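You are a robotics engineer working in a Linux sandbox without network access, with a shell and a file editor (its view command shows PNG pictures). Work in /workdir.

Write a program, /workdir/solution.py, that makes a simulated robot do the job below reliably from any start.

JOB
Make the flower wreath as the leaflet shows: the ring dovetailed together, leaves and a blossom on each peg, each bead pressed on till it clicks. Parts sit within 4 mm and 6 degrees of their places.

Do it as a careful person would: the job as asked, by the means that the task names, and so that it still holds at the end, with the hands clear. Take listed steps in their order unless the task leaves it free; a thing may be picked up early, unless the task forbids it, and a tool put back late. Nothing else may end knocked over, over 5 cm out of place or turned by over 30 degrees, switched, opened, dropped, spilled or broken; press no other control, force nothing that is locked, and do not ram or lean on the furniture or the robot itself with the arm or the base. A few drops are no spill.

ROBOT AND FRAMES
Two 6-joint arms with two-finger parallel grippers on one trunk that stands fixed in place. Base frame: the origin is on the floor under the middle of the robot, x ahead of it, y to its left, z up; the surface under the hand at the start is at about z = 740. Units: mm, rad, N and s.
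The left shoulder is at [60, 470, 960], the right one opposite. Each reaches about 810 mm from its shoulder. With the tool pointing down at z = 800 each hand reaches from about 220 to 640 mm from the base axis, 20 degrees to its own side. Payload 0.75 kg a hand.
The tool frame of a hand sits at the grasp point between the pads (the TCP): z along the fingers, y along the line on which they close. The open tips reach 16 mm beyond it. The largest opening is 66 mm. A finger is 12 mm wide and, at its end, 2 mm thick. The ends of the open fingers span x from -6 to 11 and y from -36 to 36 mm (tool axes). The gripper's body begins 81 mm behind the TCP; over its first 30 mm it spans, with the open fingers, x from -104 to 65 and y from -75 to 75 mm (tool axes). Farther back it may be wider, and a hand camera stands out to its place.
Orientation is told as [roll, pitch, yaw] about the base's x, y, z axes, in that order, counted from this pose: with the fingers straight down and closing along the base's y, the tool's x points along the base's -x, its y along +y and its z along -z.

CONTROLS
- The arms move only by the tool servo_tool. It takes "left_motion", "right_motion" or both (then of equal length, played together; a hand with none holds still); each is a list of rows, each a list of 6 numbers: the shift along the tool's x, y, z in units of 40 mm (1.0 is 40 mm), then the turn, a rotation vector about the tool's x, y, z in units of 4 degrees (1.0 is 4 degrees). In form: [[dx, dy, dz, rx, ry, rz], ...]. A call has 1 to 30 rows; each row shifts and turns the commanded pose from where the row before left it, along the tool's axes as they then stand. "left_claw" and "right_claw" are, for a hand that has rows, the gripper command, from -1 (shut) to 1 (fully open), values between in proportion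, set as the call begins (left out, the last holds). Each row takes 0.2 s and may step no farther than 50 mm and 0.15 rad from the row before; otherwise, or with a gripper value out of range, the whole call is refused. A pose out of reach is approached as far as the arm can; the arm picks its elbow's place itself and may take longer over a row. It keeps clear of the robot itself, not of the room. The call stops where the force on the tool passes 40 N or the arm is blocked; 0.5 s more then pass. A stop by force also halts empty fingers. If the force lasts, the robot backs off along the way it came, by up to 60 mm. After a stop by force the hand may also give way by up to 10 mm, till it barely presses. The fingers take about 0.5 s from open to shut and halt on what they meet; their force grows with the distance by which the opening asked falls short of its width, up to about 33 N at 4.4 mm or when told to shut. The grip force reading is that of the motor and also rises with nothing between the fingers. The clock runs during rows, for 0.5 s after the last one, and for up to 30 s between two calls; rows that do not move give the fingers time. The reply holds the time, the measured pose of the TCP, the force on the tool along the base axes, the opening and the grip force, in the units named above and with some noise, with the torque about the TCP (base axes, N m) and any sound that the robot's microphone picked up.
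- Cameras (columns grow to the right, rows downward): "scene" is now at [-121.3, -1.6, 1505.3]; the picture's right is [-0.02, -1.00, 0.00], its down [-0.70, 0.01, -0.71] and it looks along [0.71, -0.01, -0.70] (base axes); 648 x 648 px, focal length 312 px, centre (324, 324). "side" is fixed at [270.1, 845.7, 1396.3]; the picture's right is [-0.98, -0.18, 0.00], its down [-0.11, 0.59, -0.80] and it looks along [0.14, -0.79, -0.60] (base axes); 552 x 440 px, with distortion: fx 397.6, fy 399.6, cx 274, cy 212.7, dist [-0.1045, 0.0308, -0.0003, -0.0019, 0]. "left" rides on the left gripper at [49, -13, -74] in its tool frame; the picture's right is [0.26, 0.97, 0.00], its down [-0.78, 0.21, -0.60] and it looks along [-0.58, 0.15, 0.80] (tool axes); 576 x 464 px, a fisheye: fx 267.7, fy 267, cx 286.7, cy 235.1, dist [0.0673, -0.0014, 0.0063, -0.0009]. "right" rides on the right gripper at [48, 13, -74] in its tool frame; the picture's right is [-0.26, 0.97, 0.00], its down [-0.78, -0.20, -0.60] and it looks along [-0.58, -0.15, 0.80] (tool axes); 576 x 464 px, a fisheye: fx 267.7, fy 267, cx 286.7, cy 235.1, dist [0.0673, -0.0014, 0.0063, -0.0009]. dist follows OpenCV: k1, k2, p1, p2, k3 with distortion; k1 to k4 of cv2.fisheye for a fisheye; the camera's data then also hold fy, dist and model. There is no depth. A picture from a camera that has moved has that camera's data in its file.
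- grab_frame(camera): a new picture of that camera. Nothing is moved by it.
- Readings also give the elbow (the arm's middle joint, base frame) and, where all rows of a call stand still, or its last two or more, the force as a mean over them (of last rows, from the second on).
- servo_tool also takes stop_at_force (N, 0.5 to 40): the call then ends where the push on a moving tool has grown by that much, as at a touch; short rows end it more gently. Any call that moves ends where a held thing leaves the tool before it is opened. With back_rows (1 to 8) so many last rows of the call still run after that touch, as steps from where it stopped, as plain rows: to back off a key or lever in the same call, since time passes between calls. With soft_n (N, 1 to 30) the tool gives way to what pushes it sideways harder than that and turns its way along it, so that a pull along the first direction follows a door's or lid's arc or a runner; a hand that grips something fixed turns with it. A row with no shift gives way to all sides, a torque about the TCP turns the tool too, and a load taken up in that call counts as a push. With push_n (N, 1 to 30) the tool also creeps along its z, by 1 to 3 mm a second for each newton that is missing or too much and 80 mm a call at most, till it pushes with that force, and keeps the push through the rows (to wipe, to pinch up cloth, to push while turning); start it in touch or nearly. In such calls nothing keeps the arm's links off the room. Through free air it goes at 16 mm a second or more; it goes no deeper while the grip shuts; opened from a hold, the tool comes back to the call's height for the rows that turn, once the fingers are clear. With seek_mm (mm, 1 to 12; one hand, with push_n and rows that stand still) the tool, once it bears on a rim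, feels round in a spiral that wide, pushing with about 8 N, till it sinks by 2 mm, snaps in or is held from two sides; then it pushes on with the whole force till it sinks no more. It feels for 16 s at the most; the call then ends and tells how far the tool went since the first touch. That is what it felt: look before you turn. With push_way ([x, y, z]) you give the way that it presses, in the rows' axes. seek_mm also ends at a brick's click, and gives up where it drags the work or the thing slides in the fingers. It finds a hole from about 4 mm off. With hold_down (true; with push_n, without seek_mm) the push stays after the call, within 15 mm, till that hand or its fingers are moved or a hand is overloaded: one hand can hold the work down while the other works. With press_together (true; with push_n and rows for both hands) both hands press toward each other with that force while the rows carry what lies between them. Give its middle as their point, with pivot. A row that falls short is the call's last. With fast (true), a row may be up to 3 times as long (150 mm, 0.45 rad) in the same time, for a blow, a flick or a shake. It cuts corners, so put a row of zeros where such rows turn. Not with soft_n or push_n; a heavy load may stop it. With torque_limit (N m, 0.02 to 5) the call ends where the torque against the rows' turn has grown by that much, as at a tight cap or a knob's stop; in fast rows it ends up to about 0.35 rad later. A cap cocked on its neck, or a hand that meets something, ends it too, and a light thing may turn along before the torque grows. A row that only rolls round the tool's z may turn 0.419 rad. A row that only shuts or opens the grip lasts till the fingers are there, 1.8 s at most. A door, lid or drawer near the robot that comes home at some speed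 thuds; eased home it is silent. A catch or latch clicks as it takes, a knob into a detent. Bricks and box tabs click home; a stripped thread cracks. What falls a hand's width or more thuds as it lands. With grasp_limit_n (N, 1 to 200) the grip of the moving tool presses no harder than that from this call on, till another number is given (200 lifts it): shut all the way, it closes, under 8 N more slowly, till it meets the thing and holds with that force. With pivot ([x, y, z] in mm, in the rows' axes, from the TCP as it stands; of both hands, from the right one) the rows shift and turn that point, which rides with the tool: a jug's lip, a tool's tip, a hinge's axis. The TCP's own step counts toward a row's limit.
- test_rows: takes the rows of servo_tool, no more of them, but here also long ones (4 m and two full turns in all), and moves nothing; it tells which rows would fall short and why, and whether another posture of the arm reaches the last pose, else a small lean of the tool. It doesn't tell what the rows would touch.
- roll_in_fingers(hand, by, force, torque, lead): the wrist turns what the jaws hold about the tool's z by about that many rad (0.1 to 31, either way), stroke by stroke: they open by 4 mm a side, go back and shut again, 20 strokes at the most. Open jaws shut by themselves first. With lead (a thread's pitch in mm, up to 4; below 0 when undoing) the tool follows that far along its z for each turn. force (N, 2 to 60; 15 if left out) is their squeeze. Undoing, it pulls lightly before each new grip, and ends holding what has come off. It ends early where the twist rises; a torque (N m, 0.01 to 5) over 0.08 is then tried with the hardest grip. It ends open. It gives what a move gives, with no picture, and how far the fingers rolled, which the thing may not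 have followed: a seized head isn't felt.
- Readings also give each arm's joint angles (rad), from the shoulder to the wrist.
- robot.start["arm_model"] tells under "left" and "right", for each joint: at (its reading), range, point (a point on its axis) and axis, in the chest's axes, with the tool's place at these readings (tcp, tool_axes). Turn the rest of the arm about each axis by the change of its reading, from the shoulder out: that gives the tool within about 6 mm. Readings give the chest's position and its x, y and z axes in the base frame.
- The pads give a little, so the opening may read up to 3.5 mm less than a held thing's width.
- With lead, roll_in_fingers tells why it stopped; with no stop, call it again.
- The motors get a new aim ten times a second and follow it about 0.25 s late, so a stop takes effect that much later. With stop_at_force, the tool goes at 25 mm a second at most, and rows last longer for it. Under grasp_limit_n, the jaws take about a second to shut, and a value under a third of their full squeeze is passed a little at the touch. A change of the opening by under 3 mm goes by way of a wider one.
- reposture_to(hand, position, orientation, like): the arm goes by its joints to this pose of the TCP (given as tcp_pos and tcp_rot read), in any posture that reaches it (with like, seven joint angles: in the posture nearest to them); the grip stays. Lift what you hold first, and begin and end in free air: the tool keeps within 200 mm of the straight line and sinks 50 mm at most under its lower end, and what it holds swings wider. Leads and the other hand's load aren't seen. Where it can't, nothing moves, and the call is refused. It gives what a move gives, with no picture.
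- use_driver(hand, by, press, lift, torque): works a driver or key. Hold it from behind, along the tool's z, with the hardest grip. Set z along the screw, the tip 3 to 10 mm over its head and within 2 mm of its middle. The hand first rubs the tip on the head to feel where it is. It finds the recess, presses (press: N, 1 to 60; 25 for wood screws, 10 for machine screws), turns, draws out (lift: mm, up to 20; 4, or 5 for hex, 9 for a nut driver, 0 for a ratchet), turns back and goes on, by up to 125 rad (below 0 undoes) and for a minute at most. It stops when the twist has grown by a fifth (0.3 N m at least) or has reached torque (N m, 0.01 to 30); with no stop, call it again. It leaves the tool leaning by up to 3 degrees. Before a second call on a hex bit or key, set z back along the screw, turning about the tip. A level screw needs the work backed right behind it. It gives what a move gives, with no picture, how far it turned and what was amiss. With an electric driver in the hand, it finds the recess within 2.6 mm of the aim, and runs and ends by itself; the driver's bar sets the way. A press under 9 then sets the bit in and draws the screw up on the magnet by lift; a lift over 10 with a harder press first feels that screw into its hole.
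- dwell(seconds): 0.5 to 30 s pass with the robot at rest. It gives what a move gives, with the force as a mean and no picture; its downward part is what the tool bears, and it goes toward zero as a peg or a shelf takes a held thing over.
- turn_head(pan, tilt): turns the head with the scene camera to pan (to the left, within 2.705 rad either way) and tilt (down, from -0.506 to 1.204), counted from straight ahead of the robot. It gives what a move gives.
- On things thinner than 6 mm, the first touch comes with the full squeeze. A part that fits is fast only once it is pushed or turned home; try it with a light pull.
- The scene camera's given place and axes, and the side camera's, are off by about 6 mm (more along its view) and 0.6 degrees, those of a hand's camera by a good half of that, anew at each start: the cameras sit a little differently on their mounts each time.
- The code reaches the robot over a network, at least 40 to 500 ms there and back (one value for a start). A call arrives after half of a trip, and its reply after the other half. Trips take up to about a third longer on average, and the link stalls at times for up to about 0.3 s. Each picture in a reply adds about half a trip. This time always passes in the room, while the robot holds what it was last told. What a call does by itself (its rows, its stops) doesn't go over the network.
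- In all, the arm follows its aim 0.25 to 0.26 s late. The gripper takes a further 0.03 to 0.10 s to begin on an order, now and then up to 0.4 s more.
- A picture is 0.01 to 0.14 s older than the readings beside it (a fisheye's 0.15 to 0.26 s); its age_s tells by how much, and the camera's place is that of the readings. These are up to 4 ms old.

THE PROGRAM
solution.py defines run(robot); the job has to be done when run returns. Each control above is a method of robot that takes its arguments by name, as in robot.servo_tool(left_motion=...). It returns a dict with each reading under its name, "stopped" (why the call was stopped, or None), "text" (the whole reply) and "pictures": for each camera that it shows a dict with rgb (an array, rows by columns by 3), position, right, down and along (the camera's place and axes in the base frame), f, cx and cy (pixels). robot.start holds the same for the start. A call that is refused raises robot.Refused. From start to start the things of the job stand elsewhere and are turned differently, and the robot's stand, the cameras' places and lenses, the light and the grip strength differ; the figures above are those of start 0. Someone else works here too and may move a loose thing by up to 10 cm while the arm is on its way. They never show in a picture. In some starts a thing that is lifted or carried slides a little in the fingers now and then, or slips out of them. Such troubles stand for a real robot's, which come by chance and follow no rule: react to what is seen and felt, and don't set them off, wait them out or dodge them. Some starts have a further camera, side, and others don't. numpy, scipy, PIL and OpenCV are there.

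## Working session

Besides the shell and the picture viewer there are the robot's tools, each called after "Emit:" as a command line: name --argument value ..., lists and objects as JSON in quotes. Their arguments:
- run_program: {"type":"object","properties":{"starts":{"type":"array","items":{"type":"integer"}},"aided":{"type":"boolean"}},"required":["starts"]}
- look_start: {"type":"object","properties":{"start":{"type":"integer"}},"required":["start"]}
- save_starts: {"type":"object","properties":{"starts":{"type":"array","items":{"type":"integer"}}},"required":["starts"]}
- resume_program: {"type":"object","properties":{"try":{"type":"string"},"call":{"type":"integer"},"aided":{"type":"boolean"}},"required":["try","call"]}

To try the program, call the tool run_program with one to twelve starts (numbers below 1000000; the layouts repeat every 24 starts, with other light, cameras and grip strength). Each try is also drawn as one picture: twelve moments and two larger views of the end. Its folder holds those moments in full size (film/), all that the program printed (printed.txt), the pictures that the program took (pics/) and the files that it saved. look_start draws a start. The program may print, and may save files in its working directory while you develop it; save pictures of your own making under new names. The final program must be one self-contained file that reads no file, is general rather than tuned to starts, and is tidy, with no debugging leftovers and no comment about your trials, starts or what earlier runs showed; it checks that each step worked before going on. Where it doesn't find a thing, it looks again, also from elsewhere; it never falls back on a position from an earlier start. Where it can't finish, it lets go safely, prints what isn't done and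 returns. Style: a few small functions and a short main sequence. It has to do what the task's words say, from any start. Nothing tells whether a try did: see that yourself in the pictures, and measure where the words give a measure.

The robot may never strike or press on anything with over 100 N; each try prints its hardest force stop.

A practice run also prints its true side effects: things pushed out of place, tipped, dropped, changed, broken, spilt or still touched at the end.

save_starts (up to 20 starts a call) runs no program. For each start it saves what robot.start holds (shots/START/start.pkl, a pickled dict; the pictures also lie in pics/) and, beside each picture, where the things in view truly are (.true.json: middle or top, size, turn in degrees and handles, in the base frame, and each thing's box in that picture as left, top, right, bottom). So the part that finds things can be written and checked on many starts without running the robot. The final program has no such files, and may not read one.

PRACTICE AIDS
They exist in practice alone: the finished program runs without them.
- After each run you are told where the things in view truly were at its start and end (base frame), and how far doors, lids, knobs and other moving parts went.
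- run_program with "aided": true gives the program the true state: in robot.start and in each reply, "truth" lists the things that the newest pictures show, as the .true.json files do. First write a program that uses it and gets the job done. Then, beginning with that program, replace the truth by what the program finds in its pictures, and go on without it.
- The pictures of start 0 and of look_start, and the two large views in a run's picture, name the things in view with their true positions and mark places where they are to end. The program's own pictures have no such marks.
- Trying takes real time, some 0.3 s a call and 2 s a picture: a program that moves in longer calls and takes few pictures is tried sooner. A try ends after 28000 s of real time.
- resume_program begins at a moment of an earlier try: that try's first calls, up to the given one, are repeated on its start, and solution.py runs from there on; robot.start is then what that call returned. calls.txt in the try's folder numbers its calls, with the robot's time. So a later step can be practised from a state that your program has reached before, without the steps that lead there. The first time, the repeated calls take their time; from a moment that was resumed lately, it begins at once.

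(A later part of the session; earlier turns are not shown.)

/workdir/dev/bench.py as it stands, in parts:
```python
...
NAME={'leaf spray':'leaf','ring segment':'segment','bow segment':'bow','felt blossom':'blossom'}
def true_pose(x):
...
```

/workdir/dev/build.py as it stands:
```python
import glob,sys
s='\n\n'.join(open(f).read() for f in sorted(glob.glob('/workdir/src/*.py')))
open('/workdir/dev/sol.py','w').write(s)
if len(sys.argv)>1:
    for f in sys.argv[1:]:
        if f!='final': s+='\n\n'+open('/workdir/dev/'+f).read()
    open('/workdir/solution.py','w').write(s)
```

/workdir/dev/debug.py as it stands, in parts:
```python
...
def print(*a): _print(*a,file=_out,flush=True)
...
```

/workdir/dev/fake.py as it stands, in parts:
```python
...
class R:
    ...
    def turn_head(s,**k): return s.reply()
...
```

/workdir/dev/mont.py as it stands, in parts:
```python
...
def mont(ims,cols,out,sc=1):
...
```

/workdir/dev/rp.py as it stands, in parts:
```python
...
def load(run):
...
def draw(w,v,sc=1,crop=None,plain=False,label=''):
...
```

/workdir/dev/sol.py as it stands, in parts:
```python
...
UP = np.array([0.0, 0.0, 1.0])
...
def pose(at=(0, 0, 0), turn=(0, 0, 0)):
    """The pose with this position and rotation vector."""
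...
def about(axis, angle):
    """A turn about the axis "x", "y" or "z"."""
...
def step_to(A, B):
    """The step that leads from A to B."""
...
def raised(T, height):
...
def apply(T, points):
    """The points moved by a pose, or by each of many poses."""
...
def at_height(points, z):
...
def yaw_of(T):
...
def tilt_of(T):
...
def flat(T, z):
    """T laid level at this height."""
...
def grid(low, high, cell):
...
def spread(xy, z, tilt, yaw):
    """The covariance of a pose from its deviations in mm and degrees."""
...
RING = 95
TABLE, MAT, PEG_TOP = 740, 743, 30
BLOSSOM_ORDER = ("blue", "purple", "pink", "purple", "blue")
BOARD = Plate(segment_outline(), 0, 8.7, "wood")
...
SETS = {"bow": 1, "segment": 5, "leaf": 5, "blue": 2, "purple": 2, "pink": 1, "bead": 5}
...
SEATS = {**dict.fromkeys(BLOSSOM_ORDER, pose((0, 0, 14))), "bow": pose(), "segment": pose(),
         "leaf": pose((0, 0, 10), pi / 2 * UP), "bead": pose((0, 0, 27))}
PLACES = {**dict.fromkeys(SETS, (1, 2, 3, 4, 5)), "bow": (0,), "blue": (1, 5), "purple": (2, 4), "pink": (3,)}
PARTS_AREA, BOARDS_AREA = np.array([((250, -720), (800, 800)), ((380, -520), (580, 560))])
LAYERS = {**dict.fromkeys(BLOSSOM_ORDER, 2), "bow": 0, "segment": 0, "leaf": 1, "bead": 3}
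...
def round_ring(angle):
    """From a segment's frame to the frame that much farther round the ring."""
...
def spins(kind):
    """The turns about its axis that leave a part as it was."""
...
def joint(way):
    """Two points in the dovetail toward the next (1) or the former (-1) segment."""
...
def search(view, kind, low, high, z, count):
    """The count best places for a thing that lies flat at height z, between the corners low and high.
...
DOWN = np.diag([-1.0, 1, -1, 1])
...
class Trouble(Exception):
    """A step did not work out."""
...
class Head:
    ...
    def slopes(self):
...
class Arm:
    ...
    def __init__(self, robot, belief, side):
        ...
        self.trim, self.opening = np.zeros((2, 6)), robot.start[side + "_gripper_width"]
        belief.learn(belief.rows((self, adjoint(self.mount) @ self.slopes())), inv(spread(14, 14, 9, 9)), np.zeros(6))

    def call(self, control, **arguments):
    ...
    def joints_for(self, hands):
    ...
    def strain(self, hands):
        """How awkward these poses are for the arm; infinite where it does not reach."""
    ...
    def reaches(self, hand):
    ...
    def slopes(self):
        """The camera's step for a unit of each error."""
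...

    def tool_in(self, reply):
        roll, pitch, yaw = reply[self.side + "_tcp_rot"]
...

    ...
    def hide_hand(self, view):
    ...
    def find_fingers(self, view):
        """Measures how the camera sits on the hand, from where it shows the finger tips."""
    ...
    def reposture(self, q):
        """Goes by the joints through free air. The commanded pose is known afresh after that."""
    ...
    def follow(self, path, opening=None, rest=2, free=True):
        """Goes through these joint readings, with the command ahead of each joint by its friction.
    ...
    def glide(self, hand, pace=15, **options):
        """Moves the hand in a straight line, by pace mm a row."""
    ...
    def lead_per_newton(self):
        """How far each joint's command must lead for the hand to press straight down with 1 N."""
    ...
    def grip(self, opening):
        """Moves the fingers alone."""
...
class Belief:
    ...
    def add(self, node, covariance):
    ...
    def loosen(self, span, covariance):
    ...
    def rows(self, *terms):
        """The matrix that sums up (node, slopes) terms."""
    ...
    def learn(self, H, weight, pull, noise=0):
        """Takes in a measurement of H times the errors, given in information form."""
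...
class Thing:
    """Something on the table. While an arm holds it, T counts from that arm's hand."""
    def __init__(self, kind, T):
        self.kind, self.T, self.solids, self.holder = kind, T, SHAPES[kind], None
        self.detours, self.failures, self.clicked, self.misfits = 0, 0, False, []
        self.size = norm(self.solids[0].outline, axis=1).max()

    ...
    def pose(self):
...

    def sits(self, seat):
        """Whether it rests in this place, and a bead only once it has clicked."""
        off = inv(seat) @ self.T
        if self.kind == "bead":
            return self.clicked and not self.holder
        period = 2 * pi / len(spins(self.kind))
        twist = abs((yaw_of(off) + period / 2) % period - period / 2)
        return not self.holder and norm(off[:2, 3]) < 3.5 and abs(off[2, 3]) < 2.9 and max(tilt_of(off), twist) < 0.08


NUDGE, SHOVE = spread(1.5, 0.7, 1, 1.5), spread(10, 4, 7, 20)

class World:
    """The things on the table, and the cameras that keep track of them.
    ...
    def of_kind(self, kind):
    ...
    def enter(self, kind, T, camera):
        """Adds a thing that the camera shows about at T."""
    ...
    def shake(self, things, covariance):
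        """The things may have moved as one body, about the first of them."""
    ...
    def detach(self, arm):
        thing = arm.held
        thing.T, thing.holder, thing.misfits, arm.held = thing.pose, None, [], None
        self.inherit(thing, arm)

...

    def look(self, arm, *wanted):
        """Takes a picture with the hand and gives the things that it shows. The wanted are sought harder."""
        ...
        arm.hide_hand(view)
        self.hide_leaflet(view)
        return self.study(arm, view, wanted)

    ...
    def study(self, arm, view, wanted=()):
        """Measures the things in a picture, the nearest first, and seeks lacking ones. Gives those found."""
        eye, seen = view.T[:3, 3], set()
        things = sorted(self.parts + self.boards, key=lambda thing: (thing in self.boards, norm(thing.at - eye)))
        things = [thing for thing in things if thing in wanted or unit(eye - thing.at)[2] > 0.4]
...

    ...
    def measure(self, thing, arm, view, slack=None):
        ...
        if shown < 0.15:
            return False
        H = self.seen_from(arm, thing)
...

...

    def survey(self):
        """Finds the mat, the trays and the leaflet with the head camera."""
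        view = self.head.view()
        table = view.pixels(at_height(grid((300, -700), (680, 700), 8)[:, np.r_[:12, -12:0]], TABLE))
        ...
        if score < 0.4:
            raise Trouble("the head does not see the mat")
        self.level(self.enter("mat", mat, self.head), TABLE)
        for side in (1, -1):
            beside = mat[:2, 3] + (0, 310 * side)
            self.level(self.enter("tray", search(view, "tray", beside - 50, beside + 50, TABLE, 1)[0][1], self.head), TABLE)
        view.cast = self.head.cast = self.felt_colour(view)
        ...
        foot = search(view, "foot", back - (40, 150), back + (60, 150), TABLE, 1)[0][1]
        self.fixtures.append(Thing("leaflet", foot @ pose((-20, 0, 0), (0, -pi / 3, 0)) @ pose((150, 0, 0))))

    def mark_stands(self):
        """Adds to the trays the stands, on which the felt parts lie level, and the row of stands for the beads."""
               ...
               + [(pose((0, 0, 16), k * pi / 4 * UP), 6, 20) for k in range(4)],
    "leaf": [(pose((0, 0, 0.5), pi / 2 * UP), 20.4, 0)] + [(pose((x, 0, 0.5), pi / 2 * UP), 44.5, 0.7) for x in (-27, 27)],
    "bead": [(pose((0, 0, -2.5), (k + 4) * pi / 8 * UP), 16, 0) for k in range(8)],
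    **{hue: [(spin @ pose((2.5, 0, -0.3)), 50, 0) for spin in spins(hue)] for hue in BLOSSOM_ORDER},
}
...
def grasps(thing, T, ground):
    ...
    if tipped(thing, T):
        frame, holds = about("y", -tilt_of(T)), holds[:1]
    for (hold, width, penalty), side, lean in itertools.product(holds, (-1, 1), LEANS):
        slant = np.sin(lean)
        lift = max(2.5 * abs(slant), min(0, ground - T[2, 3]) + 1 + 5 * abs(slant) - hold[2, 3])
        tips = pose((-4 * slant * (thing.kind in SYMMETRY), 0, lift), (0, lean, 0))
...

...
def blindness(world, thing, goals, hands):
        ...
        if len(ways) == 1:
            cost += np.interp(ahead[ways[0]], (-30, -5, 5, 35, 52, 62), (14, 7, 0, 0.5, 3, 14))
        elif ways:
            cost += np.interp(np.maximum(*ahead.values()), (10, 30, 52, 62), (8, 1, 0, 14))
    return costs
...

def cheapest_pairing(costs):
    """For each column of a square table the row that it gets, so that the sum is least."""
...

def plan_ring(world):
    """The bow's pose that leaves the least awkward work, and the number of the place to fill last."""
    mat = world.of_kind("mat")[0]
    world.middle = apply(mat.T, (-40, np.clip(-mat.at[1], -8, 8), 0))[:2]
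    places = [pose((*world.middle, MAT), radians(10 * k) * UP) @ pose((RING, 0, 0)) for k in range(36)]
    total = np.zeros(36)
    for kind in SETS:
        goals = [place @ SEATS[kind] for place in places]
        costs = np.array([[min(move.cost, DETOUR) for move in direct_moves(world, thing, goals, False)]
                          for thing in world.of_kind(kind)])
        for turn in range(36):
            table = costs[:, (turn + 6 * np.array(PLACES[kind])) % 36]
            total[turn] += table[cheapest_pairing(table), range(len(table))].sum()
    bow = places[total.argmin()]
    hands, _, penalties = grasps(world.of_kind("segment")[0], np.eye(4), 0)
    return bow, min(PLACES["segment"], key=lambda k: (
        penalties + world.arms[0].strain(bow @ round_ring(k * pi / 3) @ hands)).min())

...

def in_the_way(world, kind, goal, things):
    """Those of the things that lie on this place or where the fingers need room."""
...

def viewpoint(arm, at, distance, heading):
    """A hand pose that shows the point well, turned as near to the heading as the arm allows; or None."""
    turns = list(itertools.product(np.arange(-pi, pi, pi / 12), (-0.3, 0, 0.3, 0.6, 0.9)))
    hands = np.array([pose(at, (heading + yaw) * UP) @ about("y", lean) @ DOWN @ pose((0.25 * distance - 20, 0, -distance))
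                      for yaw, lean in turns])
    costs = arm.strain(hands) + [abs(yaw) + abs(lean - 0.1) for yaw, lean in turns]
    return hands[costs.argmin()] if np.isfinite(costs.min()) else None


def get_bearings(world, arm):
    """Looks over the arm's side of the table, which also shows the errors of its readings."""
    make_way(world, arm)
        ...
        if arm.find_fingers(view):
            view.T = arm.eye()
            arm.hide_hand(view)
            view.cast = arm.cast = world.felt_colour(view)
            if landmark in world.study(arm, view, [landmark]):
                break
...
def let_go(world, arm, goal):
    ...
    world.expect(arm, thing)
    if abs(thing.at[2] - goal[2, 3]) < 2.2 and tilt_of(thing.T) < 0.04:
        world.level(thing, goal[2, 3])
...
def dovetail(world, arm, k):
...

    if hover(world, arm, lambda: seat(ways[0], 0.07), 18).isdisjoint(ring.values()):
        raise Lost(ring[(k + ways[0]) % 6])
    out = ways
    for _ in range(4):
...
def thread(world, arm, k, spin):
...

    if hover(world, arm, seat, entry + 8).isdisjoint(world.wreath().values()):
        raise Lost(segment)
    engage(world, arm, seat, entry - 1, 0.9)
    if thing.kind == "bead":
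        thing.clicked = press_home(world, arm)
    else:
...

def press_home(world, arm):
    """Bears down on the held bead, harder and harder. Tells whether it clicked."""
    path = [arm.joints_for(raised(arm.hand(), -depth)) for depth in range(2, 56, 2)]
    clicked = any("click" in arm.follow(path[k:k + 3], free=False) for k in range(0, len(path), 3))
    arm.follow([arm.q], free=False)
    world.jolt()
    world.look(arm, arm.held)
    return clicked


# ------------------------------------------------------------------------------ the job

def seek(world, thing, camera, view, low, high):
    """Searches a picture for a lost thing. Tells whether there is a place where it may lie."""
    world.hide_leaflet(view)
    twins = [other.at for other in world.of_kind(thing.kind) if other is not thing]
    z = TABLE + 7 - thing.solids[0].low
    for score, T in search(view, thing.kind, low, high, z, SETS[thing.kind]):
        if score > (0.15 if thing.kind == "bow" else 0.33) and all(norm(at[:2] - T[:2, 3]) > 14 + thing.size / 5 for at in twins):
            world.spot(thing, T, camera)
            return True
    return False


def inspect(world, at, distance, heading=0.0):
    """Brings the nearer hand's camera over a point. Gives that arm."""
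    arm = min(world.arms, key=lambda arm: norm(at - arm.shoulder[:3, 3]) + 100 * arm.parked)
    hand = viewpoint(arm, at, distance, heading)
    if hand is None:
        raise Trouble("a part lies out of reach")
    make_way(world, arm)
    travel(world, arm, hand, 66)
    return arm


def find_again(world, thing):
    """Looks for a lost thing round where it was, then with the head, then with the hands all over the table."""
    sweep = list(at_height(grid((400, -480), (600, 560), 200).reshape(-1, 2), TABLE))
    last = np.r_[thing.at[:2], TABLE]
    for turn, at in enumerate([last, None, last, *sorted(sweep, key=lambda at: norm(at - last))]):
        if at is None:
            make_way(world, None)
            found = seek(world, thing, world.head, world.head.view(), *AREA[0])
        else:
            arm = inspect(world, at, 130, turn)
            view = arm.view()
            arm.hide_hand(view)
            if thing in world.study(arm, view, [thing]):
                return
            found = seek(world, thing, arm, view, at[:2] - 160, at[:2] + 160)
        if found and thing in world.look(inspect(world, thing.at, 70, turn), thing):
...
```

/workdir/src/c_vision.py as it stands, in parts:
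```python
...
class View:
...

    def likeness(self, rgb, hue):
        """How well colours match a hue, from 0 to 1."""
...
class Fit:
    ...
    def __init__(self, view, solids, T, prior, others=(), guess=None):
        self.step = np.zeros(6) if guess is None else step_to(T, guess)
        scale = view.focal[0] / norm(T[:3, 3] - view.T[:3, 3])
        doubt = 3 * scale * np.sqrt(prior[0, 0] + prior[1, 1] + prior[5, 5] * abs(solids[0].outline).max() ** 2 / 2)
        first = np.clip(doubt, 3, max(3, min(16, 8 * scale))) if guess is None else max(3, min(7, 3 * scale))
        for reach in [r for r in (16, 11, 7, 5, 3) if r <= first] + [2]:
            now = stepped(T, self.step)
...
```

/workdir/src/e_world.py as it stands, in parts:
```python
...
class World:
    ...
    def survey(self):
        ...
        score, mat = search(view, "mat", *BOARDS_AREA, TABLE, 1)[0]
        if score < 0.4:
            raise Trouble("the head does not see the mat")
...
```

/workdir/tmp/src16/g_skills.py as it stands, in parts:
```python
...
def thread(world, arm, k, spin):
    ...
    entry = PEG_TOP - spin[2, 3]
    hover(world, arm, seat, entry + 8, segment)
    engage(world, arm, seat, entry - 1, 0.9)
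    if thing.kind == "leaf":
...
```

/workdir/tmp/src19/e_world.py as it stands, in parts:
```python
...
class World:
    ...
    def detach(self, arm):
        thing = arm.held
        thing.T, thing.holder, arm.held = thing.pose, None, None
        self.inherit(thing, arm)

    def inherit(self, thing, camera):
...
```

```bash
cd /workdir && cat > dev/e1.py <<'E'
from sub import *
sub('e','''            beside = mat[:2, 3] + (0, 310 * side)
            self.level(self.enter("tray", search(view, "tray", beside - 50, beside + 50, TABLE, 1)[0][1], self.head), TABLE)''',
'''            beside = mat[:2, 3] + (0, 330 * side)
            tray = search(view, "tray", beside - 80, beside + 80, TABLE, 1)[0][1]
            self.level(self.enter("tray", tray, self.head), TABLE)''')
# ---- plan
sub('f','''    "leaf": [(pose((0, 0, 0.5), pi / 2 * UP), 20.4, 0)] + [(pose((x, 0, 0.5), pi / 2 * UP), 44.5, 0.7) for x in (-27, 27)],''',
'''    "leaf": [(about("z", pi / 2), 20.4, 0)] + [(pose((x, 0, 0), pi / 2 * UP), 44.5, 0.7) for x in (-27, 27)],''')
sub('f','pose((2.5, 0, -0.3))','pose((2.5, 0, -1.3))')
sub('f','''        frame, holds = about("y", -tilt_of(T)), holds[:1]''','''        frame, holds = about("y", -tilt_of(T)), holds[:1] + [(hold, width, 25) for hold, width, _ in holds[1:]]''')
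sub('f','min(0, ground - T[2, 3]) + 1 + 5','min(0, ground - T[2, 3]) + 0.5 + 5')
redef('f','cheapest_pairing','')
redef('f','choose','''
def direct_costs(world, things, goals):
    """A table of what it costs to bring each thing to each goal; a detour is the dearest way."""
    return np.reshape([min(move.cost, DETOUR) for thing in things for move in direct_moves(world, thing, goals, False)],
                      (-1, len(goals)))


def choose(world, things, goals, blockers):
    """The one of these like things that should go to the first goal, when the others go to the other goals."""
    costs = direct_costs(world, things, goals)
    costs[:, 0] += [norm(thing.at[:2] - world.middle) / 200 + thing.failures ** 2 - 6 * (thing in blockers) - 1000
                    for thing in things]
    return things[linear_sum_assignment(costs.T)[1][0]]
''')
redef('f','plan_ring','''
def plan_ring(world):
    """The bow's pose that leaves the least awkward work, and the number of the place to fill last."""
    mat = world.of_kind("mat")[0]
    world.middle = apply(mat.T, (-40, np.clip(-mat.at[1], -8, 8), 0))[:2]
    places = [pose((*world.middle, MAT), radians(10 * k) * UP) @ pose((RING, 0, 0)) for k in range(36)]
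    total = np.zeros(36)
    for kind in SETS:
        costs = direct_costs(world, world.of_kind(kind), [place @ SEATS[kind] for place in places])
        for turn in range(36):
            table = costs[:, (turn + 6 * np.array(PLACES[kind])) % 36]
            total[turn] += table[linear_sum_assignment(table)].sum()
    bow = places[total.argmin()]
    hands, _, penalties = grasps(Thing("segment", pose()), pose(), 0)
    return bow, min(PLACES["segment"], key=lambda k: (
        penalties + world.arms[0].strain(bow @ round_ring(k * pi / 3) @ hands)).min())
''')
sub('f','''def in_the_way(''','''def seat_of(ring, kind, k):
    """The pose that the ring asks of the part of this kind at place number k."""
    return gap_in(ring, k) if LAYERS[kind] == 0 else flat(ring[k].T, MAT) @ SEATS[kind]


def in_place(world, thing, k):
    """Whether the thing sits where it belongs at place number k. The bow alone just lies level on the ring's line."""
    ring = world.ring()
    if LAYERS[thing.kind]:
        return thing.sits(seat_of(ring, thing.kind, k))
    beside = [j % 6 for j in (k - 1, k + 1) if j % 6 in ring]
    if thing.kind == "bow" and not beside:
        return thing.sits(flat(thing.T, MAT)) and norm(apply(thing.T, (-RING, 0, 0))[:2] - world.middle) < 20
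    return any(thing.sits(gap_in({j: ring[j]}, k)) for j in beside)


def in_the_way(''')
redef('e','sits','''
    def sits(self, seat):
        """Whether it rests in this place, and a bead only once it has clicked."""
        off = inv(seat) @ self.pose
        if self.kind == "bead":
            return self.clicked and norm(off[:2, 3]) < 30
        period = 2 * pi / len(spins(self.kind))
        twist = abs((yaw_of(off) + period / 2) % period - period / 2)
        level = tilt_of(off) < (0.045 if self.solids[0] is BOARD else 0.09)
        return norm(off[:2, 3]) < 3.5 and abs(off[2, 3]) < 2.9 and twist < 0.08 and level
''')
sub('f','(10, 30, 52, 62), (8, 1, 0, 14))','(10, 28, 40, 52, 62), (8, 0, 0.5, 2.5, 14))')
sub('f','(14, 7, 0, 0.5, 3, 14))','(14, 7, 0, 0.5, 4.5, 14))')
# ---- skills
redef('g','get_bearings','''
def inspect(world, at, distance, heading=0.0, arm=None):
    """Brings the camera of this arm, or else of the nearer one, over a point. Gives that arm."""
    arm = arm or min(world.arms, key=lambda arm: norm(at - arm.shoulder[:3, 3]) + 100 * arm.parked)
    make_way(world, arm)
    travel(world, arm, viewpoint(arm, at, distance, heading), 66)
    return arm


def get_bearings(world, arm):
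    """Looks over the arm's side of the table, which also shows the errors of its readings."""
    mat, tray = world.of_kind("mat")[0], max(world.of_kind("tray"), key=lambda tray: arm.sign * tray.at[1])
    for heading in (0, 0.6, -0.6):
        inspect(world, apply(tray.T, (-20, -110 * arm.sign, 10)), 210, heading, arm)
        if world.anchor(arm, [mat, tray]):
            break
    else:
        raise Trouble(f"the {arm.side} camera shows nothing known")
    for board, at, heading in ((tray, (-60, 110), 1.5), (tray, (110, 100), 0.3), (tray, (110, -90), -1.5),
                               (mat, (90, 40), -0.7), (mat, (-70, 30), -2)):
        world.look(inspect(world, apply(board.T, (at[0], at[1] * arm.sign, 10)), 120, heading * arm.sign, arm))
''')
redef('g','viewpoint','''
def viewpoint(arm, at, distance, heading):
    """A hand pose that shows the point well, turned as near to the heading as the arm allows."""
    turns = list(itertools.product(np.arange(-pi, pi, pi / 12), (-0.6, -0.3, 0, 0.3, 0.6, 0.9)))
    hands = np.array([pose(at, (heading + yaw) * UP) @ about("y", lean) for yaw, lean in turns])
    hands = hands @ DOWN @ pose((0.25 * distance - 20, 0, -distance))
    costs = arm.strain(hands) + [abs(yaw) + abs(lean - 0.15) + 8 * max(0, -lean) for yaw, lean in turns]
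    if np.isfinite(costs.min()):
        return hands[costs.argmin()]
    return viewpoint(arm, 0.9 * at + 0.1 * np.array([450, 350 * arm.sign, TABLE]), distance, heading)
''')
sub('e','''    def look(self, arm, *wanted):''','''    def anchor(self, arm, boards):
        """The first look of a hand's camera: at its own fingers, the felt's colour and one of the boards."""
        view = arm.view()
        if not arm.find_fingers(view):
            return False
        view.T = arm.eye()
        arm.hide_hand(view)
        view.cast = arm.cast = self.felt_colour(view)
        if not sum(self.measure(board, arm, view, NUDGE / 10) for board in 2 * boards):
            return False
        self.belief.loosen(arm.span, 0.01 * arm.DOUBT)
        self.study(arm, view)
        return True

    def look(self, arm, *wanted):''')
sub('e','''        self.hide_leaflet(view)
        return self.study(arm, view, wanted)''','''        return self.study(arm, view, wanted)''')
sub('e','''        eye, seen = view.T[:3, 3], set()
''','''        view.T = arm.eye()
        self.hide_leaflet(view)
        eye, seen = view.T[:3, 3], set()
''')
redef('g','pick','''
def grasp(world, move):
    """Closes the fingers on the thing."""
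    _, arm, thing, hold, width, _ = move
    if not np.isfinite(move.cost):
        thing.failures += 1
        raise Trouble(f"no hand can get at a {thing.kind}")
    planned, gape = thing.T @ hold, width + 2 * FINGER_GAP

    def confirm():
        world.expect(arm, thing)
        if norm(step_to(planned, thing.T @ hold) * np.repeat([1, max(thing.size, 20)], 3)) > 8:
            raise Trouble(f"the {thing.kind} lies otherwise than planned")

    make_way(world, arm)
    travel(world, arm, planned, 66)
    confirm()
    arm.glide(raised(thing.T @ hold, 20), opening=max(gape, 40))
    confirm()
    arm.glide(raised(thing.T @ hold, 12), opening=gape, rest=0)
    line_up(arm, raised(thing.T @ hold, 6), 1.5)
    if sink(arm, thing.T @ hold) < 2.5:
        arm.grip(0)
        if 0.65 * width - 2.5 < arm.opening < width + 4:
            return world.attach(thing, arm)
        arm.grip(gape)
    thing.failures += 1
    world.shake([thing], SHOVE / 10)
    raise Trouble(f"the grasp of the {thing.kind} failed")


def pick(world, move):
    grasp(world, move)
    move.arm.glide(raised(move.arm.hand(), 25), pace=8, rest=0)
''')
sub('g','''    if abs(thing.at[2] - goal[2, 3]) < 2.2 and tilt_of(thing.T) < 0.04:''','''    if thing.kind != "bead" and abs(thing.at[2] - goal[2, 3]) < 2.2 and tilt_of(thing.T) < 0.04:''')
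redef('g','hover','''
def hover(world, arm, goal, height, anchor, ahead=0.0):
    """Carries the held thing to this height over its goal, which the anchor gives.

    It measures on the way, first from so many mm farther toward the camera's side.
    """
    thing = arm.held
    hand = raised(goal(), height) @ inv(thing.T)
    travel(world, arm, pose(ahead * hand[:3, 0] * (1, 1, 0)) @ hand)
    world.shake([thing], spread(0.5, 0.5, 1, 1))
    seen = world.expect(arm, thing)
    if not arm.reaches(goal() @ inv(thing.T)):
        raise Trouble(f"the {thing.kind} is held so that its place is out of reach")
    arm.glide(raised(goal(), height) @ inv(thing.T))
    if (seen | world.look(arm, thing)).isdisjoint(world.wreath.values()):
        world.miss(anchor)
''')
sub('g','''    if hover(world, arm, lambda: seat(ways[0], 0.07), 18).isdisjoint(ring.values()):
        raise Lost(ring[(k + ways[0]) % 6])
''','''    ahead = np.clip(apply(thing.T, joint(ways[0]))[:, 0].mean() - 15, 0, 30)
    hover(world, arm, lambda: seat(ways[0], 0.07), 18, ring[(k + ways[0]) % 6], ahead)
''')
sub('g','''    if hover(world, arm, seat, entry + 8).isdisjoint(world.wreath().values()):
        raise Lost(segment)
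''','''    hover(world, arm, seat, entry + 8, segment)
''')
redef('g','press_home','''
def press_home(world, arm):
    """Bears down on the held bead, harder and harder. Tells whether it clicked."""
    start, lead = arm.joints_for(raised(arm.hand(), -2)), arm.lead_per_newton()
    clicked = any("click" in arm.follow([start + (force - 1.5) * lead, start + force * lead], free=False)
                  for force in range(3, 34, 3))
    arm.follow([arm.q], free=False)
    world.jolt()
    world.look(arm, arm.held)
    return clicked
''')
open('/workdir/src/h_main.py','w').write('''# ------------------------------------------------------------------------------ the job

def leads(world, last):
    """Gives places to look for lacking parts: the last known, what the head sees, then all over the table."""
    yield from last
    make_way(world, None)
    view = world.head.view()
    world.hide_leaflet(view)
    yield from (T[:3, 3] for _, T in world.sightings(view, *PARTS_AREA))
    sweep = at_height(grid((-150, -400), (210, 680), 180) + world.boards[0].at[:2], TABLE)
    yield from sweep.transpose(1, 0, 2).reshape(-1, 3)[::-1]


def gather(world, kinds, last=()):
    """Looks about until no part of these kinds is lacking, or all places are tried."""
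    places = enumerate(leads(world, last))
    while world.lacking() & set(kinds) and (place := next(places, None)):
        turn, at = place
        world.look(inspect(world, at, 110, -np.sign(at[1]) * (0.5, 2.2, -1)[turn % 3]))


def find_again(world, thing):
    """Seeks a thing that did not show where it was thought to be."""
    at = np.r_[thing.at[:2], TABLE]
    if thing in world.wreath.values():
        if any(thing in world.look(inspect(world, at, 100, heading), thing) for heading in (0, 1.5, -1.5)):
            return
        if len(world.ring()) == 6 and LAYERS[thing.kind] == 0 or thing.clicked:
            return
        strike_off(world, thing)
    world.parts.remove(thing)
    gather(world, [thing.kind], [at] * 3)


def strike_off(world, thing):
    """The thing, and what sits on it, no longer counts as a part of the wreath."""
    for (kind, k), part in list(world.wreath.items())[::-1]:
        if thing in world.stack(k) and LAYERS[kind] >= LAYERS[thing.kind]:
            del world.wreath[kind, k]


def recover(world):
    """Gets the hands free and clear after a mishap, and finds what has gone astray."""
    for arm in world.arms:
        if arm.held and arm.opening < 1.4:
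            world.lost.add(arm.held)
            world.detach(arm)
        if not arm.parked:
            travel(world, arm, arm.hand())
            arm.reposture(arm.joints_for(raised(arm.hand(), 15)))
        if arm.held:
            set_down(world, arm, nearest_spot(world, arm))
    while world.lost:
        find_again(world, world.lost.pop())


def attempt(action, world, *arguments):
    """Tells whether the action went through. After a mishap it makes ready for another try."""
    for turn in range(5):
        try:
            recover(world) if turn else action(world, *arguments)
            return turn == 0
        except Trouble as trouble:
            print(f"Mishap: {trouble}.")
    return False


def check_wreath(world):
    """Has a fresh look at parts that seem to have left their places, and strikes off those that have."""
    for (_, k), thing in list(world.wreath.items())[::-1]:
        if thing in world.stack(k) and not world.stack(k)[-1].clicked and not in_place(world, thing, k):
            world.shake([thing], NUDGE)
            world.expect(inspect(world, thing.at, 70), thing)
            if not in_place(world, thing, k):
                strike_off(world, thing)


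def open_places(world, kind, bow):
    """About where the parts of this kind that are still loose will go, by number."""
    bow = world.wreath["bow", 0].T if ("bow", 0) in world.wreath else bow
    return {k: bow @ round_ring(k * pi / 3) @ SEATS[kind] for k in PLACES[kind] if (kind, k) not in world.wreath}


def advance(world, kind, k, bow):
    """Does the next thing toward getting a part of this kind into place number k."""
    ring, things = world.ring(), [thing for thing in world.loose() if thing.kind == kind]
    for thing in things:
        if in_place(world, thing, k):
            world.wreath[kind, k] = thing
            return check_wreath(world)
    if not any(thing.failures < 4 for thing in things):
        return gather(world, [kind])
    goal = seat_of(ring, kind, k) if k or {1, 5} & set(ring) else bow
    blockers = in_the_way(world, kind, goal, world.loose())
    thing = choose(world, things, [goal] + [T for j, T in open_places(world, kind, bow).items() if j != k], blockers)
    first = next((other for other in blockers if other is not thing), thing)
    if first.kind == "bead" and not first.misfits and not first.inspected:
        first.inspected = True
        return world.expect(inspect(world, first.at, 50), first)
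    if first is not thing:
        goals = list(open_places(world, first.kind, bow).values()) or [goal]
        return lay_down(world, move_aside(world, first, goals, for_long=True))
    move = direct_moves(world, thing, [goal])[0]
    if tipped(thing, thing.T) or move.cost > DETOUR * (1 + thing.detours):
        thing.detours += not tipped(thing, thing.T)
        return lay_down(world, move_aside(world, thing, [goal]))
    pick(world, move)
    if goal is bow:
        set_down(world, move.arm, goal)
    elif LAYERS[kind] == 0:
        dovetail(world, move.arm, k)
    else:
        thread(world, move.arm, k, SEATS[kind] @ inv(goal) @ move.goal)


def steps_left(world, last=5):
    """The places that are still empty, in the leaflet's order. The ring is closed at number last."""
    steps = [("bow", 0)] + [("segment", k) for k in (*range(1, last), *range(5, last - 1, -1))]
    steps += [(kind, k) for layer in (["leaf"] * 5, BLOSSOM_ORDER, ["bead"] * 5) for k, kind in enumerate(layer, 1)]
    return [step for step in steps if step not in world.wreath]


def look_round(world):
    """Finds the boards with the head and the parts with the hands."""
    if not world.fixtures:
        make_way(world, None)
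        if not any(world.survey(pan, tilt) for pan, tilt in ((0.1, 0.5), (0.1, 0.8), (-0.2, 0.65))):
            raise Trouble("the head does not see the mat")
    for arm in world.arms[::-1]:
        get_bearings(world, arm)
    gather(world, SETS)
    world.mark_stands()


def run(robot):
    world = World(robot)
    if any(attempt(look_round, world) for _ in range(3)):
        bow, last = plan_ring(world)
        tries = collections.Counter()
        while (steps := steps_left(world, last)) and tries[steps[0]] < 20:
            tries[steps[0]] += 1
            attempt(advance, world, *steps[0], bow)
    attempt(make_way, world, None)
    for kind, k in steps_left(world):
        print(f"Not done: the {kind} at place {k}, counted round the ring from the bow.")
''')
sub('e','''        self.detours, self.failures, self.clicked, self.misfits = 0, 0, False, []
''','''        self.detours, self.failures, self.clicked, self.inspected, self.misfits = 0, 0, False, False, []
''')
sub('e','''        thing.T, thing.holder, thing.misfits, arm.held = thing.pose, None, [], None
''','''        thing.T, thing.holder, arm.held = thing.pose, None, None
        thing.inspected, thing.misfits = False, []
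''')
sub('e','''    def survey(self):
        """Finds the mat, the trays and the leaflet with the head camera."""
''','''    def survey(self, pan, tilt):
        """Finds the mat, the trays and the leaflet with the head camera. Tells whether it did."""
        self.robot.turn_head(pan=pan, tilt=tilt)
''')
sub('e','''            raise Trouble("the head does not see the mat")''','''            return False''')
sub('e','''(0, -pi / 3, 0)) @ pose((150, 0, 0))))
''','''(0, -pi / 3, 0)) @ pose((150, 0, 0))))
        return True
''')
E
python3 dev/e1.py && python3 dev/build.py && cat > dev/t_start.py <<'E'
"""survey + anchor + discovery on the saved start pictures"""
from rp import *
from bench import true_pose,NAME
import sol,json
from multiprocessing import Pool
cv2.setNumThreads(1)
class R: pass
def job(n):
    st=pickle.load(open(f'/workdir/shots/{n}/start.pkl','rb'));r=R();r.start=st;r.grab_frame=lambda camera:st;r.turn_head=lambda **k:0
    w=World(r);sc=[];s0=sol.search
    def s1(v,kind,*a):
        o=s0(v,kind,*a)
        if not v.fisheye: sc.append(round(o[0][0],2))
        return o
    sol.search=s1;ok=w.survey(0,0);sol.search=s0;txt='%d %s %s'%(n,ok,sc)
    if not ok: return txt,[]
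    ims=[];bf=sol.best_fit
    for arm in w.arms[::-1]:
        sh=[]
        def b1(view,solids,*a,**k):
            o=bf(view,solids,*a,**k)
            if solids[0].hue in('mat','felt'): sh.append(round(float(o.share),2))
            return o
        sol.best_fit=b1
        tray=max(w.of_kind('tray'),key=lambda t:arm.sign*t.at[1]);t=time.time();ok=w.anchor(arm,[w.boards[0],tray]);sol.best_fit=bf
        v=arm.view();arm.hide_hand(v);ims.append(draw(w,v,.7,None,False,str(n)))
        txt+=' %s %s %s %.1fs'%(arm.side[0],ok,sh[:4],time.time()-t)
    tr={str(x['centre']):x for f_ in glob.glob(f'/workdir/shots/{n}/pics/*.true.json') for j in [json.load(open(f_))] for x in (j['things'] if isinstance(j,dict) else j)}
    for p in w.parts:
        if p.kind=='bead': continue
        d=min(norm(true_pose(x)[:3,3]-p.at) for x in tr.values() if NAME.get(x['name'])==('blossom' if p.kind in BLOSSOM_ORDER else p.kind))
        if d>25: txt+=' FP %s %.0f'%(p.kind,d)
    return txt+' '+''.join(str(len(w.of_kind(k))) for k in SETS),ims
if __name__=='__main__':
    from mont import mont
    o=Pool(2).map(job,[int(a) for a in sys.argv[1:]] or range(24));print('\n'.join(t for t,_ in o));mont(sum([i for _,i in o],[])[:16],4,'/workdir/tmp/m.png')
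E
python3 dev/t_start.py
```

```text
0 True [0.54, 0.75, 0.72, 0.47] r True [0.87, 0.61, 0.87, 0.84] 1.6s l True [0.84, 0.93, 0.93, 0.93] 1.5s 0420001
1 False [0.39]
2 True [0.62, 0.79, 0.81, 0.43] r True [0.75, 0.87, 0.75, 0.87] 1.4s l True [0.7, 0.73, 0.79, 0.72] 1.6s 0331012
3 True [0.68, 0.59, 0.83, 0.37] r True [0.93, 0.76, 0.93, 0.84] 1.5s l True [0.77, 0.79, 0.89, 0.8] 1.4s 1130000
4 True [0.71, 0.83, 0.82, 0.37] r False [0.27, 0.34, 0.27, 0.34] 0.5s l True [0.81, 0.78, 0.79, 0.78] 1.9s 0410004
5 True [0.54, 0.68, 0.84, 0.55] r False [0.0, 0.0] 0.3s l True [0.43, 0.85, 0.85, 0.85] 1.5s 0110000
6 True [0.44, 0.66, 0.84, 0.38] r True [0.86, 0.99, 0.86, 0.99] 1.6s l True [0.45, 0.81, 0.91, 0.81] 1.7s 1331000
7 True [0.55, 0.75, 0.8, 0.43] r True [0.98, 0.66, 0.98, 0.76] 1.6s l True [0.94, 0.91, 0.94, 0.91] 1.4s 1230001
8 True [0.54, 0.6, 0.76, 0.4] r True [0.97, 0.88, 0.97, 0.87] 1.6s l True [0.82, 0.68, 0.82, 0.67] 1.7s 1231001
9 True [0.59, 0.67, 0.84, 0.4] r True [0.55, 0.5, 0.94, 0.79] 1.6s l True [0.85, 0.74, 0.9, 0.72] 1.5s 1140002
10 True [0.43, 0.68, 0.6, 0.4] r True [0.82, 0.84, 0.93, 0.84] 1.5s l True [0.74, 0.78, 0.75, 0.77] 1.7s 1441000
11 True [0.48, 0.79, 0.76, 0.39] r True [0.99, 0.86, 0.98, 0.86] 1.5s l True [0.99, 0.94, 0.99, 0.93] 1.9s 1330001
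12 True [0.68, 0.81, 0.84, 0.46] r True [0.94, 0.73, 0.94, 0.74] 1.4s l True [0.9, 0.81, 0.89, 0.78] 2.0s 0330003
13 False [0.4]
14 True [0.53, 0.66, 0.85, 0.45] r True [0.89, 0.96, 0.92, 0.88] 1.9s l True [0.81, 0.74, 0.81, 0.74] 1.5s 0231000
15 True [0.71, 0.86, 0.77, 0.48] r True [0.78, 0.84, 0.94, 0.84] 1.8s l True [0.99, 0.95, 0.99, 0.95] 1.9s 0330003
16 True [0.45, 0.72, 0.63, 0.33] r True [0.61, 0.67, 0.9, 0.77] 1.6s l True [0.96, 0.97, 0.95, 0.97] 2.1s 1430000
17 True [0.48, 0.72, 0.62, 0.42] r True [0.82, 0.81, 0.93, 0.81] 1.9s l True [0.94, 0.81, 0.92, 0.73] 2.0s 1331000
18 True [0.55, 0.65, 0.76, 0.43] r True [0.93, 0.89, 0.93, 0.88] 1.7s l True [0.82, 0.71, 0.82, 0.7] 1.7s 0221000
19 True [0.47, 0.6, 0.69, 0.42] r True [0.98, 0.88, 0.98, 0.86] 1.5s l True [0.85, 0.82, 0.89, 0.82] 1.9s 0121001
20 True [0.53, 0.83, 0.82, 0.45] r True [0.85, 0.73, 0.85, 0.75] 1.8s l True [0.42, 0.68, 0.96, 0.84] 1.9s 0240002
21 True [0.57, 0.74, 0.78, 0.46] r True [0.97, 0.9, 0.97, 0.9] 1.8s l True [0.89, 0.81, 0.89, 0.81] 1.7s 1241012
22 True [0.75, 0.84, 0.84, 0.44] r True [0.99, 0.74, 0.99, 0.85] 1.8s l True [0.7, 0.92, 0.99, 0.92] 1.9s 1340001
23 True [0.66, 0.68, 0.81, 0.32] r True [0.98, 0.7, 0.98, 0.81] 1.6s l True [0.86, 0.72, 0.86, 0.7] 1.5s 0130000
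```

```bash
cd /workdir && sed -i 's/if score < 0.4:$/if score < 0.3:/' src/e_world.py && python3 dev/build.py && python3 dev/t_start.py 4 5 1 13
```

```text
4 True [0.71, 0.83, 0.82, 0.37] r False [0.27, 0.34, 0.27, 0.34] 0.7s l True [0.81, 0.78, 0.79, 0.78] 2.4s 0410004
5 True [0.54, 0.68, 0.84, 0.55] r False [0.0, 0.0] 0.4s l True [0.43, 0.85, 0.85, 0.85] 1.9s 0110000
1 True [0.39, 0.73, 0.78, 0.31] r True [0.93, 0.84, 0.94, 0.84] 1.9s l True [0.09, 0.79, 0.6, 0.8] 2.3s 0441001
13 True [0.4, 0.56, 0.55, 0.35] r True [0.97, 0.78, 0.96, 0.75] 2.0s l True [0.91, 0.66, 0.91, 0.72] 1.8s 0331000
```

View /workdir/tmp/m.png

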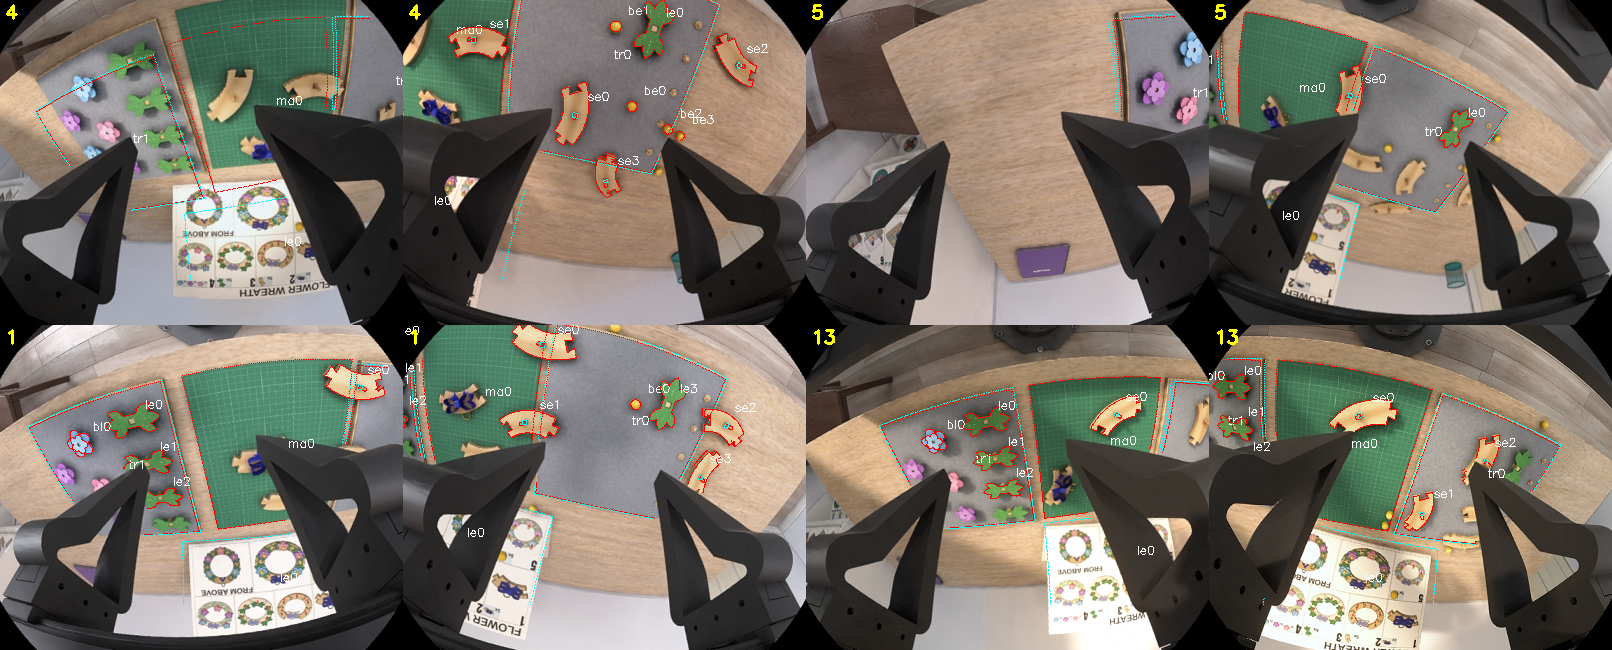

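```bash
cd /workdir && cat > dev/e1.py <<'E'
from sub import *
redef('e','anchor','''
    def anchor(self, arm):
        """The first look of a hand's camera: at its own fingers, the felt's colour and the boards."""
        view, hand = arm.view(), arm.hand()
        if not arm.find_fingers(view):
            return False
        view.T = arm.eye()
        arm.hide_hand(view)
        view.cast = self.felt_colour(view)
        turns = radians(grid([-14] * 3, [14] * 3, 2).reshape(-1, 3))
        errors = hand @ np.array([pose(turn=-turn) for turn in turns]) @ inv(hand)
        scores = sum(view.contrast(board.solids[0], errors @ board.T) for board in self.boards)
        arm.learn_hand(np.r_[0, 0, 0, turns[scores.argmax()]], spread(14, 14, 1.5, 1.5))
        if sum(self.measure(board, arm, view, NUDGE / 10) for board in 2 * self.boards) < 3:
            self.belief.loosen(arm.span, arm.DOUBT)
            return False
        self.belief.loosen(arm.span, 0.01 * arm.DOUBT)
        view.cast = arm.cast = self.felt_colour(view)
        self.study(arm, view)
        return True
''')
sub('g','world.anchor(arm, [mat, tray])','world.anchor(arm)')
sub('d','''        belief.learn(belief.rows((self, adjoint(self.mount) @ self.slopes())), inv(spread(14, 14, 9, 9)), np.zeros(6))
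''','')
sub('d','''    def tool_in(self''','''    def learn_hand(self, step, covariance):
        """The hand truly lies about this step from where it is thought to be."""
        weight = inv(covariance)
        self.belief.learn(self.belief.rows((self, adjoint(self.mount) @ self.slopes())), weight, weight @ step)

    def tool_in(self''')
sub('c','''    def likeness(self, rgb, hue):''','''    def contrast(self, solid, poses):
        """For each pose of a board, how much more of its colour shows just within its rim than just outside."""
        inner, outer = (self.pixels(at_height(solid.rim[::4] * size, solid.high), poses) for size in (0.93, 1.07))
        within, outside = (self.likeness(sample(self.rgb, pixels), solid.hue) for pixels in (inner, outer))
        return ((within - outside) * self.shows(inner) * self.shows(outer)).sum(1)

    def likeness(self, rgb, hue):''')
sub('c','''        first = np.clip(doubt, 3, max(3, min(16, 8 * scale))) if guess is None else max(3, min(7, 3 * scale))
        for reach in [r for r in (16, 11, 7, 5, 3) if r <= first] + [2]:''','''        first = min(doubt, max(8, size / 8) * scale) if guess is None else min(7, max(3, size / 16) * scale)
        for reach in [r for r in (16, 11, 7, 5) if r <= first] + [3, 2]:''')
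sub('c','''        scale = view.focal[0] / norm(T[:3, 3] - view.T[:3, 3])
        doubt = 3 * scale * np.sqrt(prior[0, 0] + prior[1, 1] + prior[5, 5] * abs(solids[0].outline).max() ** 2 / 2)''',
'''        scale, size = view.focal[0] / norm(T[:3, 3] - view.T[:3, 3]), abs(solids[0].outline).max()
        doubt = 3 * scale * np.sqrt(prior[0, 0] + prior[1, 1] + prior[5, 5] * size ** 2 / 2)''')
sub('dev/t_start.py','w.anchor(arm,[w.boards[0],tray])','w.anchor(arm)')
sub('dev/t_start.py','sh[:4]','sh[:6]')
E
python3 dev/e1.py && python3 dev/build.py && python3 dev/t_start.py | cut -d' ' -f1,7-
```

```text
0 r True [0.87, 0.78, 0.81, 0.87, 0.77, 0.8] 2.2s l True [0.93, 0.94, 0.85, 0.91, 0.93, 0.88] 2.2s 0420001
1 r True [0.94, 0.59, 0.84, 0.94, 0.59, 0.83] 2.0s l True [0.85, 0.8, 0.78, 0.86, 0.81, 0.67] 2.4s 0441001
2 r True [0.75, 0.57, 0.87, 0.75, 0.56, 0.89] 1.9s l True [0.74, 0.72, 0.67, 0.77, 0.71, 0.77] 2.1s 0331012
3 r True [0.93, 0.58, 0.8, 0.93, 0.43, 0.8] 2.0s l True [0.87, 0.81, 0.88, 0.89, 0.8, 0.86] 1.8s 1130000
4 r True [0.93, 0.85, 0.82, 0.93, 0.91, 0.81] 1.9s l True [0.96, 0.78, 0.96, 0.78, 0.78, 0.86] 2.4s 0540004
5 r False [0.96, 0.96] 0.6s l True [0.84, 0.86, 0.68, 0.83, 0.85, 0.76] 1.8s 0110001
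6 r True [0.86, 0.52, 0.99, 0.86, 0.51, 0.99] 2.0s l True [0.9, 0.82, 0.82, 0.89, 0.82, 0.79] 2.1s 1331000
7 r True [0.98, 0.82, 0.76, 0.98, 0.79, 0.73] 2.2s l True [0.94, 0.91, 0.81, 0.94, 0.91, 0.81] 1.8s 1230001
8 r True [0.97, 0.53, 0.88, 0.97, 0.5, 0.88] 2.1s l True [0.82, 0.68, 0.77, 0.82, 0.68, 0.82] 2.2s 1231000
9 r True [0.94, 0.64, 0.82, 0.94, 0.65, 0.81] 2.2s l True [0.9, 0.73, 0.7, 0.9, 0.73, 0.72] 2.0s 1140002
10 r True [0.93, 0.34, 0.84, 0.93, 0.57, 0.84] 1.9s l True [0.75, 0.78, 0.88, 0.74, 0.78, 0.84] 2.1s 1441000
11 r True [0.98, 0.86, 0.87, 0.98, 0.85, 0.87] 1.8s l True [0.99, 0.94, 0.67, 0.99, 0.93, 0.75] 2.2s 1330001
12 r True [0.94, 0.8, 0.79, 0.94, 0.83, 0.78] 1.9s l True [0.89, 0.79, 0.84, 0.89, 0.78, 0.85] 2.0s 0330003
13 r True [0.96, 0.82, 0.76, 0.96, 0.77, 0.76] 2.2s l True [0.91, 0.78, 0.87, 0.91, 0.78, 0.86] 2.0s 0331000
14 r True [0.92, 0.7, 0.89, 0.92, 0.7, 0.88] 2.1s l True [0.82, 0.74, 0.91, 0.81, 0.73, 0.91] 1.8s 0231000
15 r True [0.94, 0.72, 0.84, 0.94, 0.72, 0.83] 2.0s l True [0.99, 0.96, 0.99, 0.95, 0.95, 0.99] 2.2s 0330003
16 r True [0.9, 0.71, 0.78, 0.9, 0.72, 0.76] 1.8s l True [0.96, 0.96, 0.9, 0.96, 0.97, 0.9] 2.4s 1430000
17 r True [0.93, 0.64, 0.82, 0.93, 0.63, 0.8] 2.1s l True [0.93, 0.79, 0.77, 0.93, 0.77, 0.77] 2.0s 1331000
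18 r True [0.93, 0.57, 0.9, 0.93, 0.58, 0.89] 1.9s l True [0.82, 0.71, 0.85, 0.82, 0.71, 0.81] 1.9s 0221000
19 r True [0.98, 0.32, 0.86, 0.98, 0.95, 0.86] 1.8s l True [0.9, 0.82, 0.88, 0.89, 0.82, 0.84] 2.3s 0121001
20 r True [0.85, 0.66, 0.79, 0.85, 0.65, 0.79] 2.0s l True [0.96, 0.85, 0.72, 0.95, 0.84, 0.71] 2.0s 0240002
21 r True [0.97, 0.89, 0.91, 0.97, 0.87, 0.9] 1.9s l True [0.89, 0.81, 0.74, 0.89, 0.8, 0.71] 2.0s 1241012
22 r True [0.99, 0.8, 0.82, 0.99, 0.79, 0.82] 2.0s l True [0.99, 0.92, 0.82, 0.98, 0.92, 0.85] 1.9s 1340001
23 r True [0.98, 0.97, 0.85, 0.98, 0.97, 0.79] 1.8s l True [0.86, 0.7, 0.84, 0.86, 0.7, 0.84] 1.6s 0130000
```

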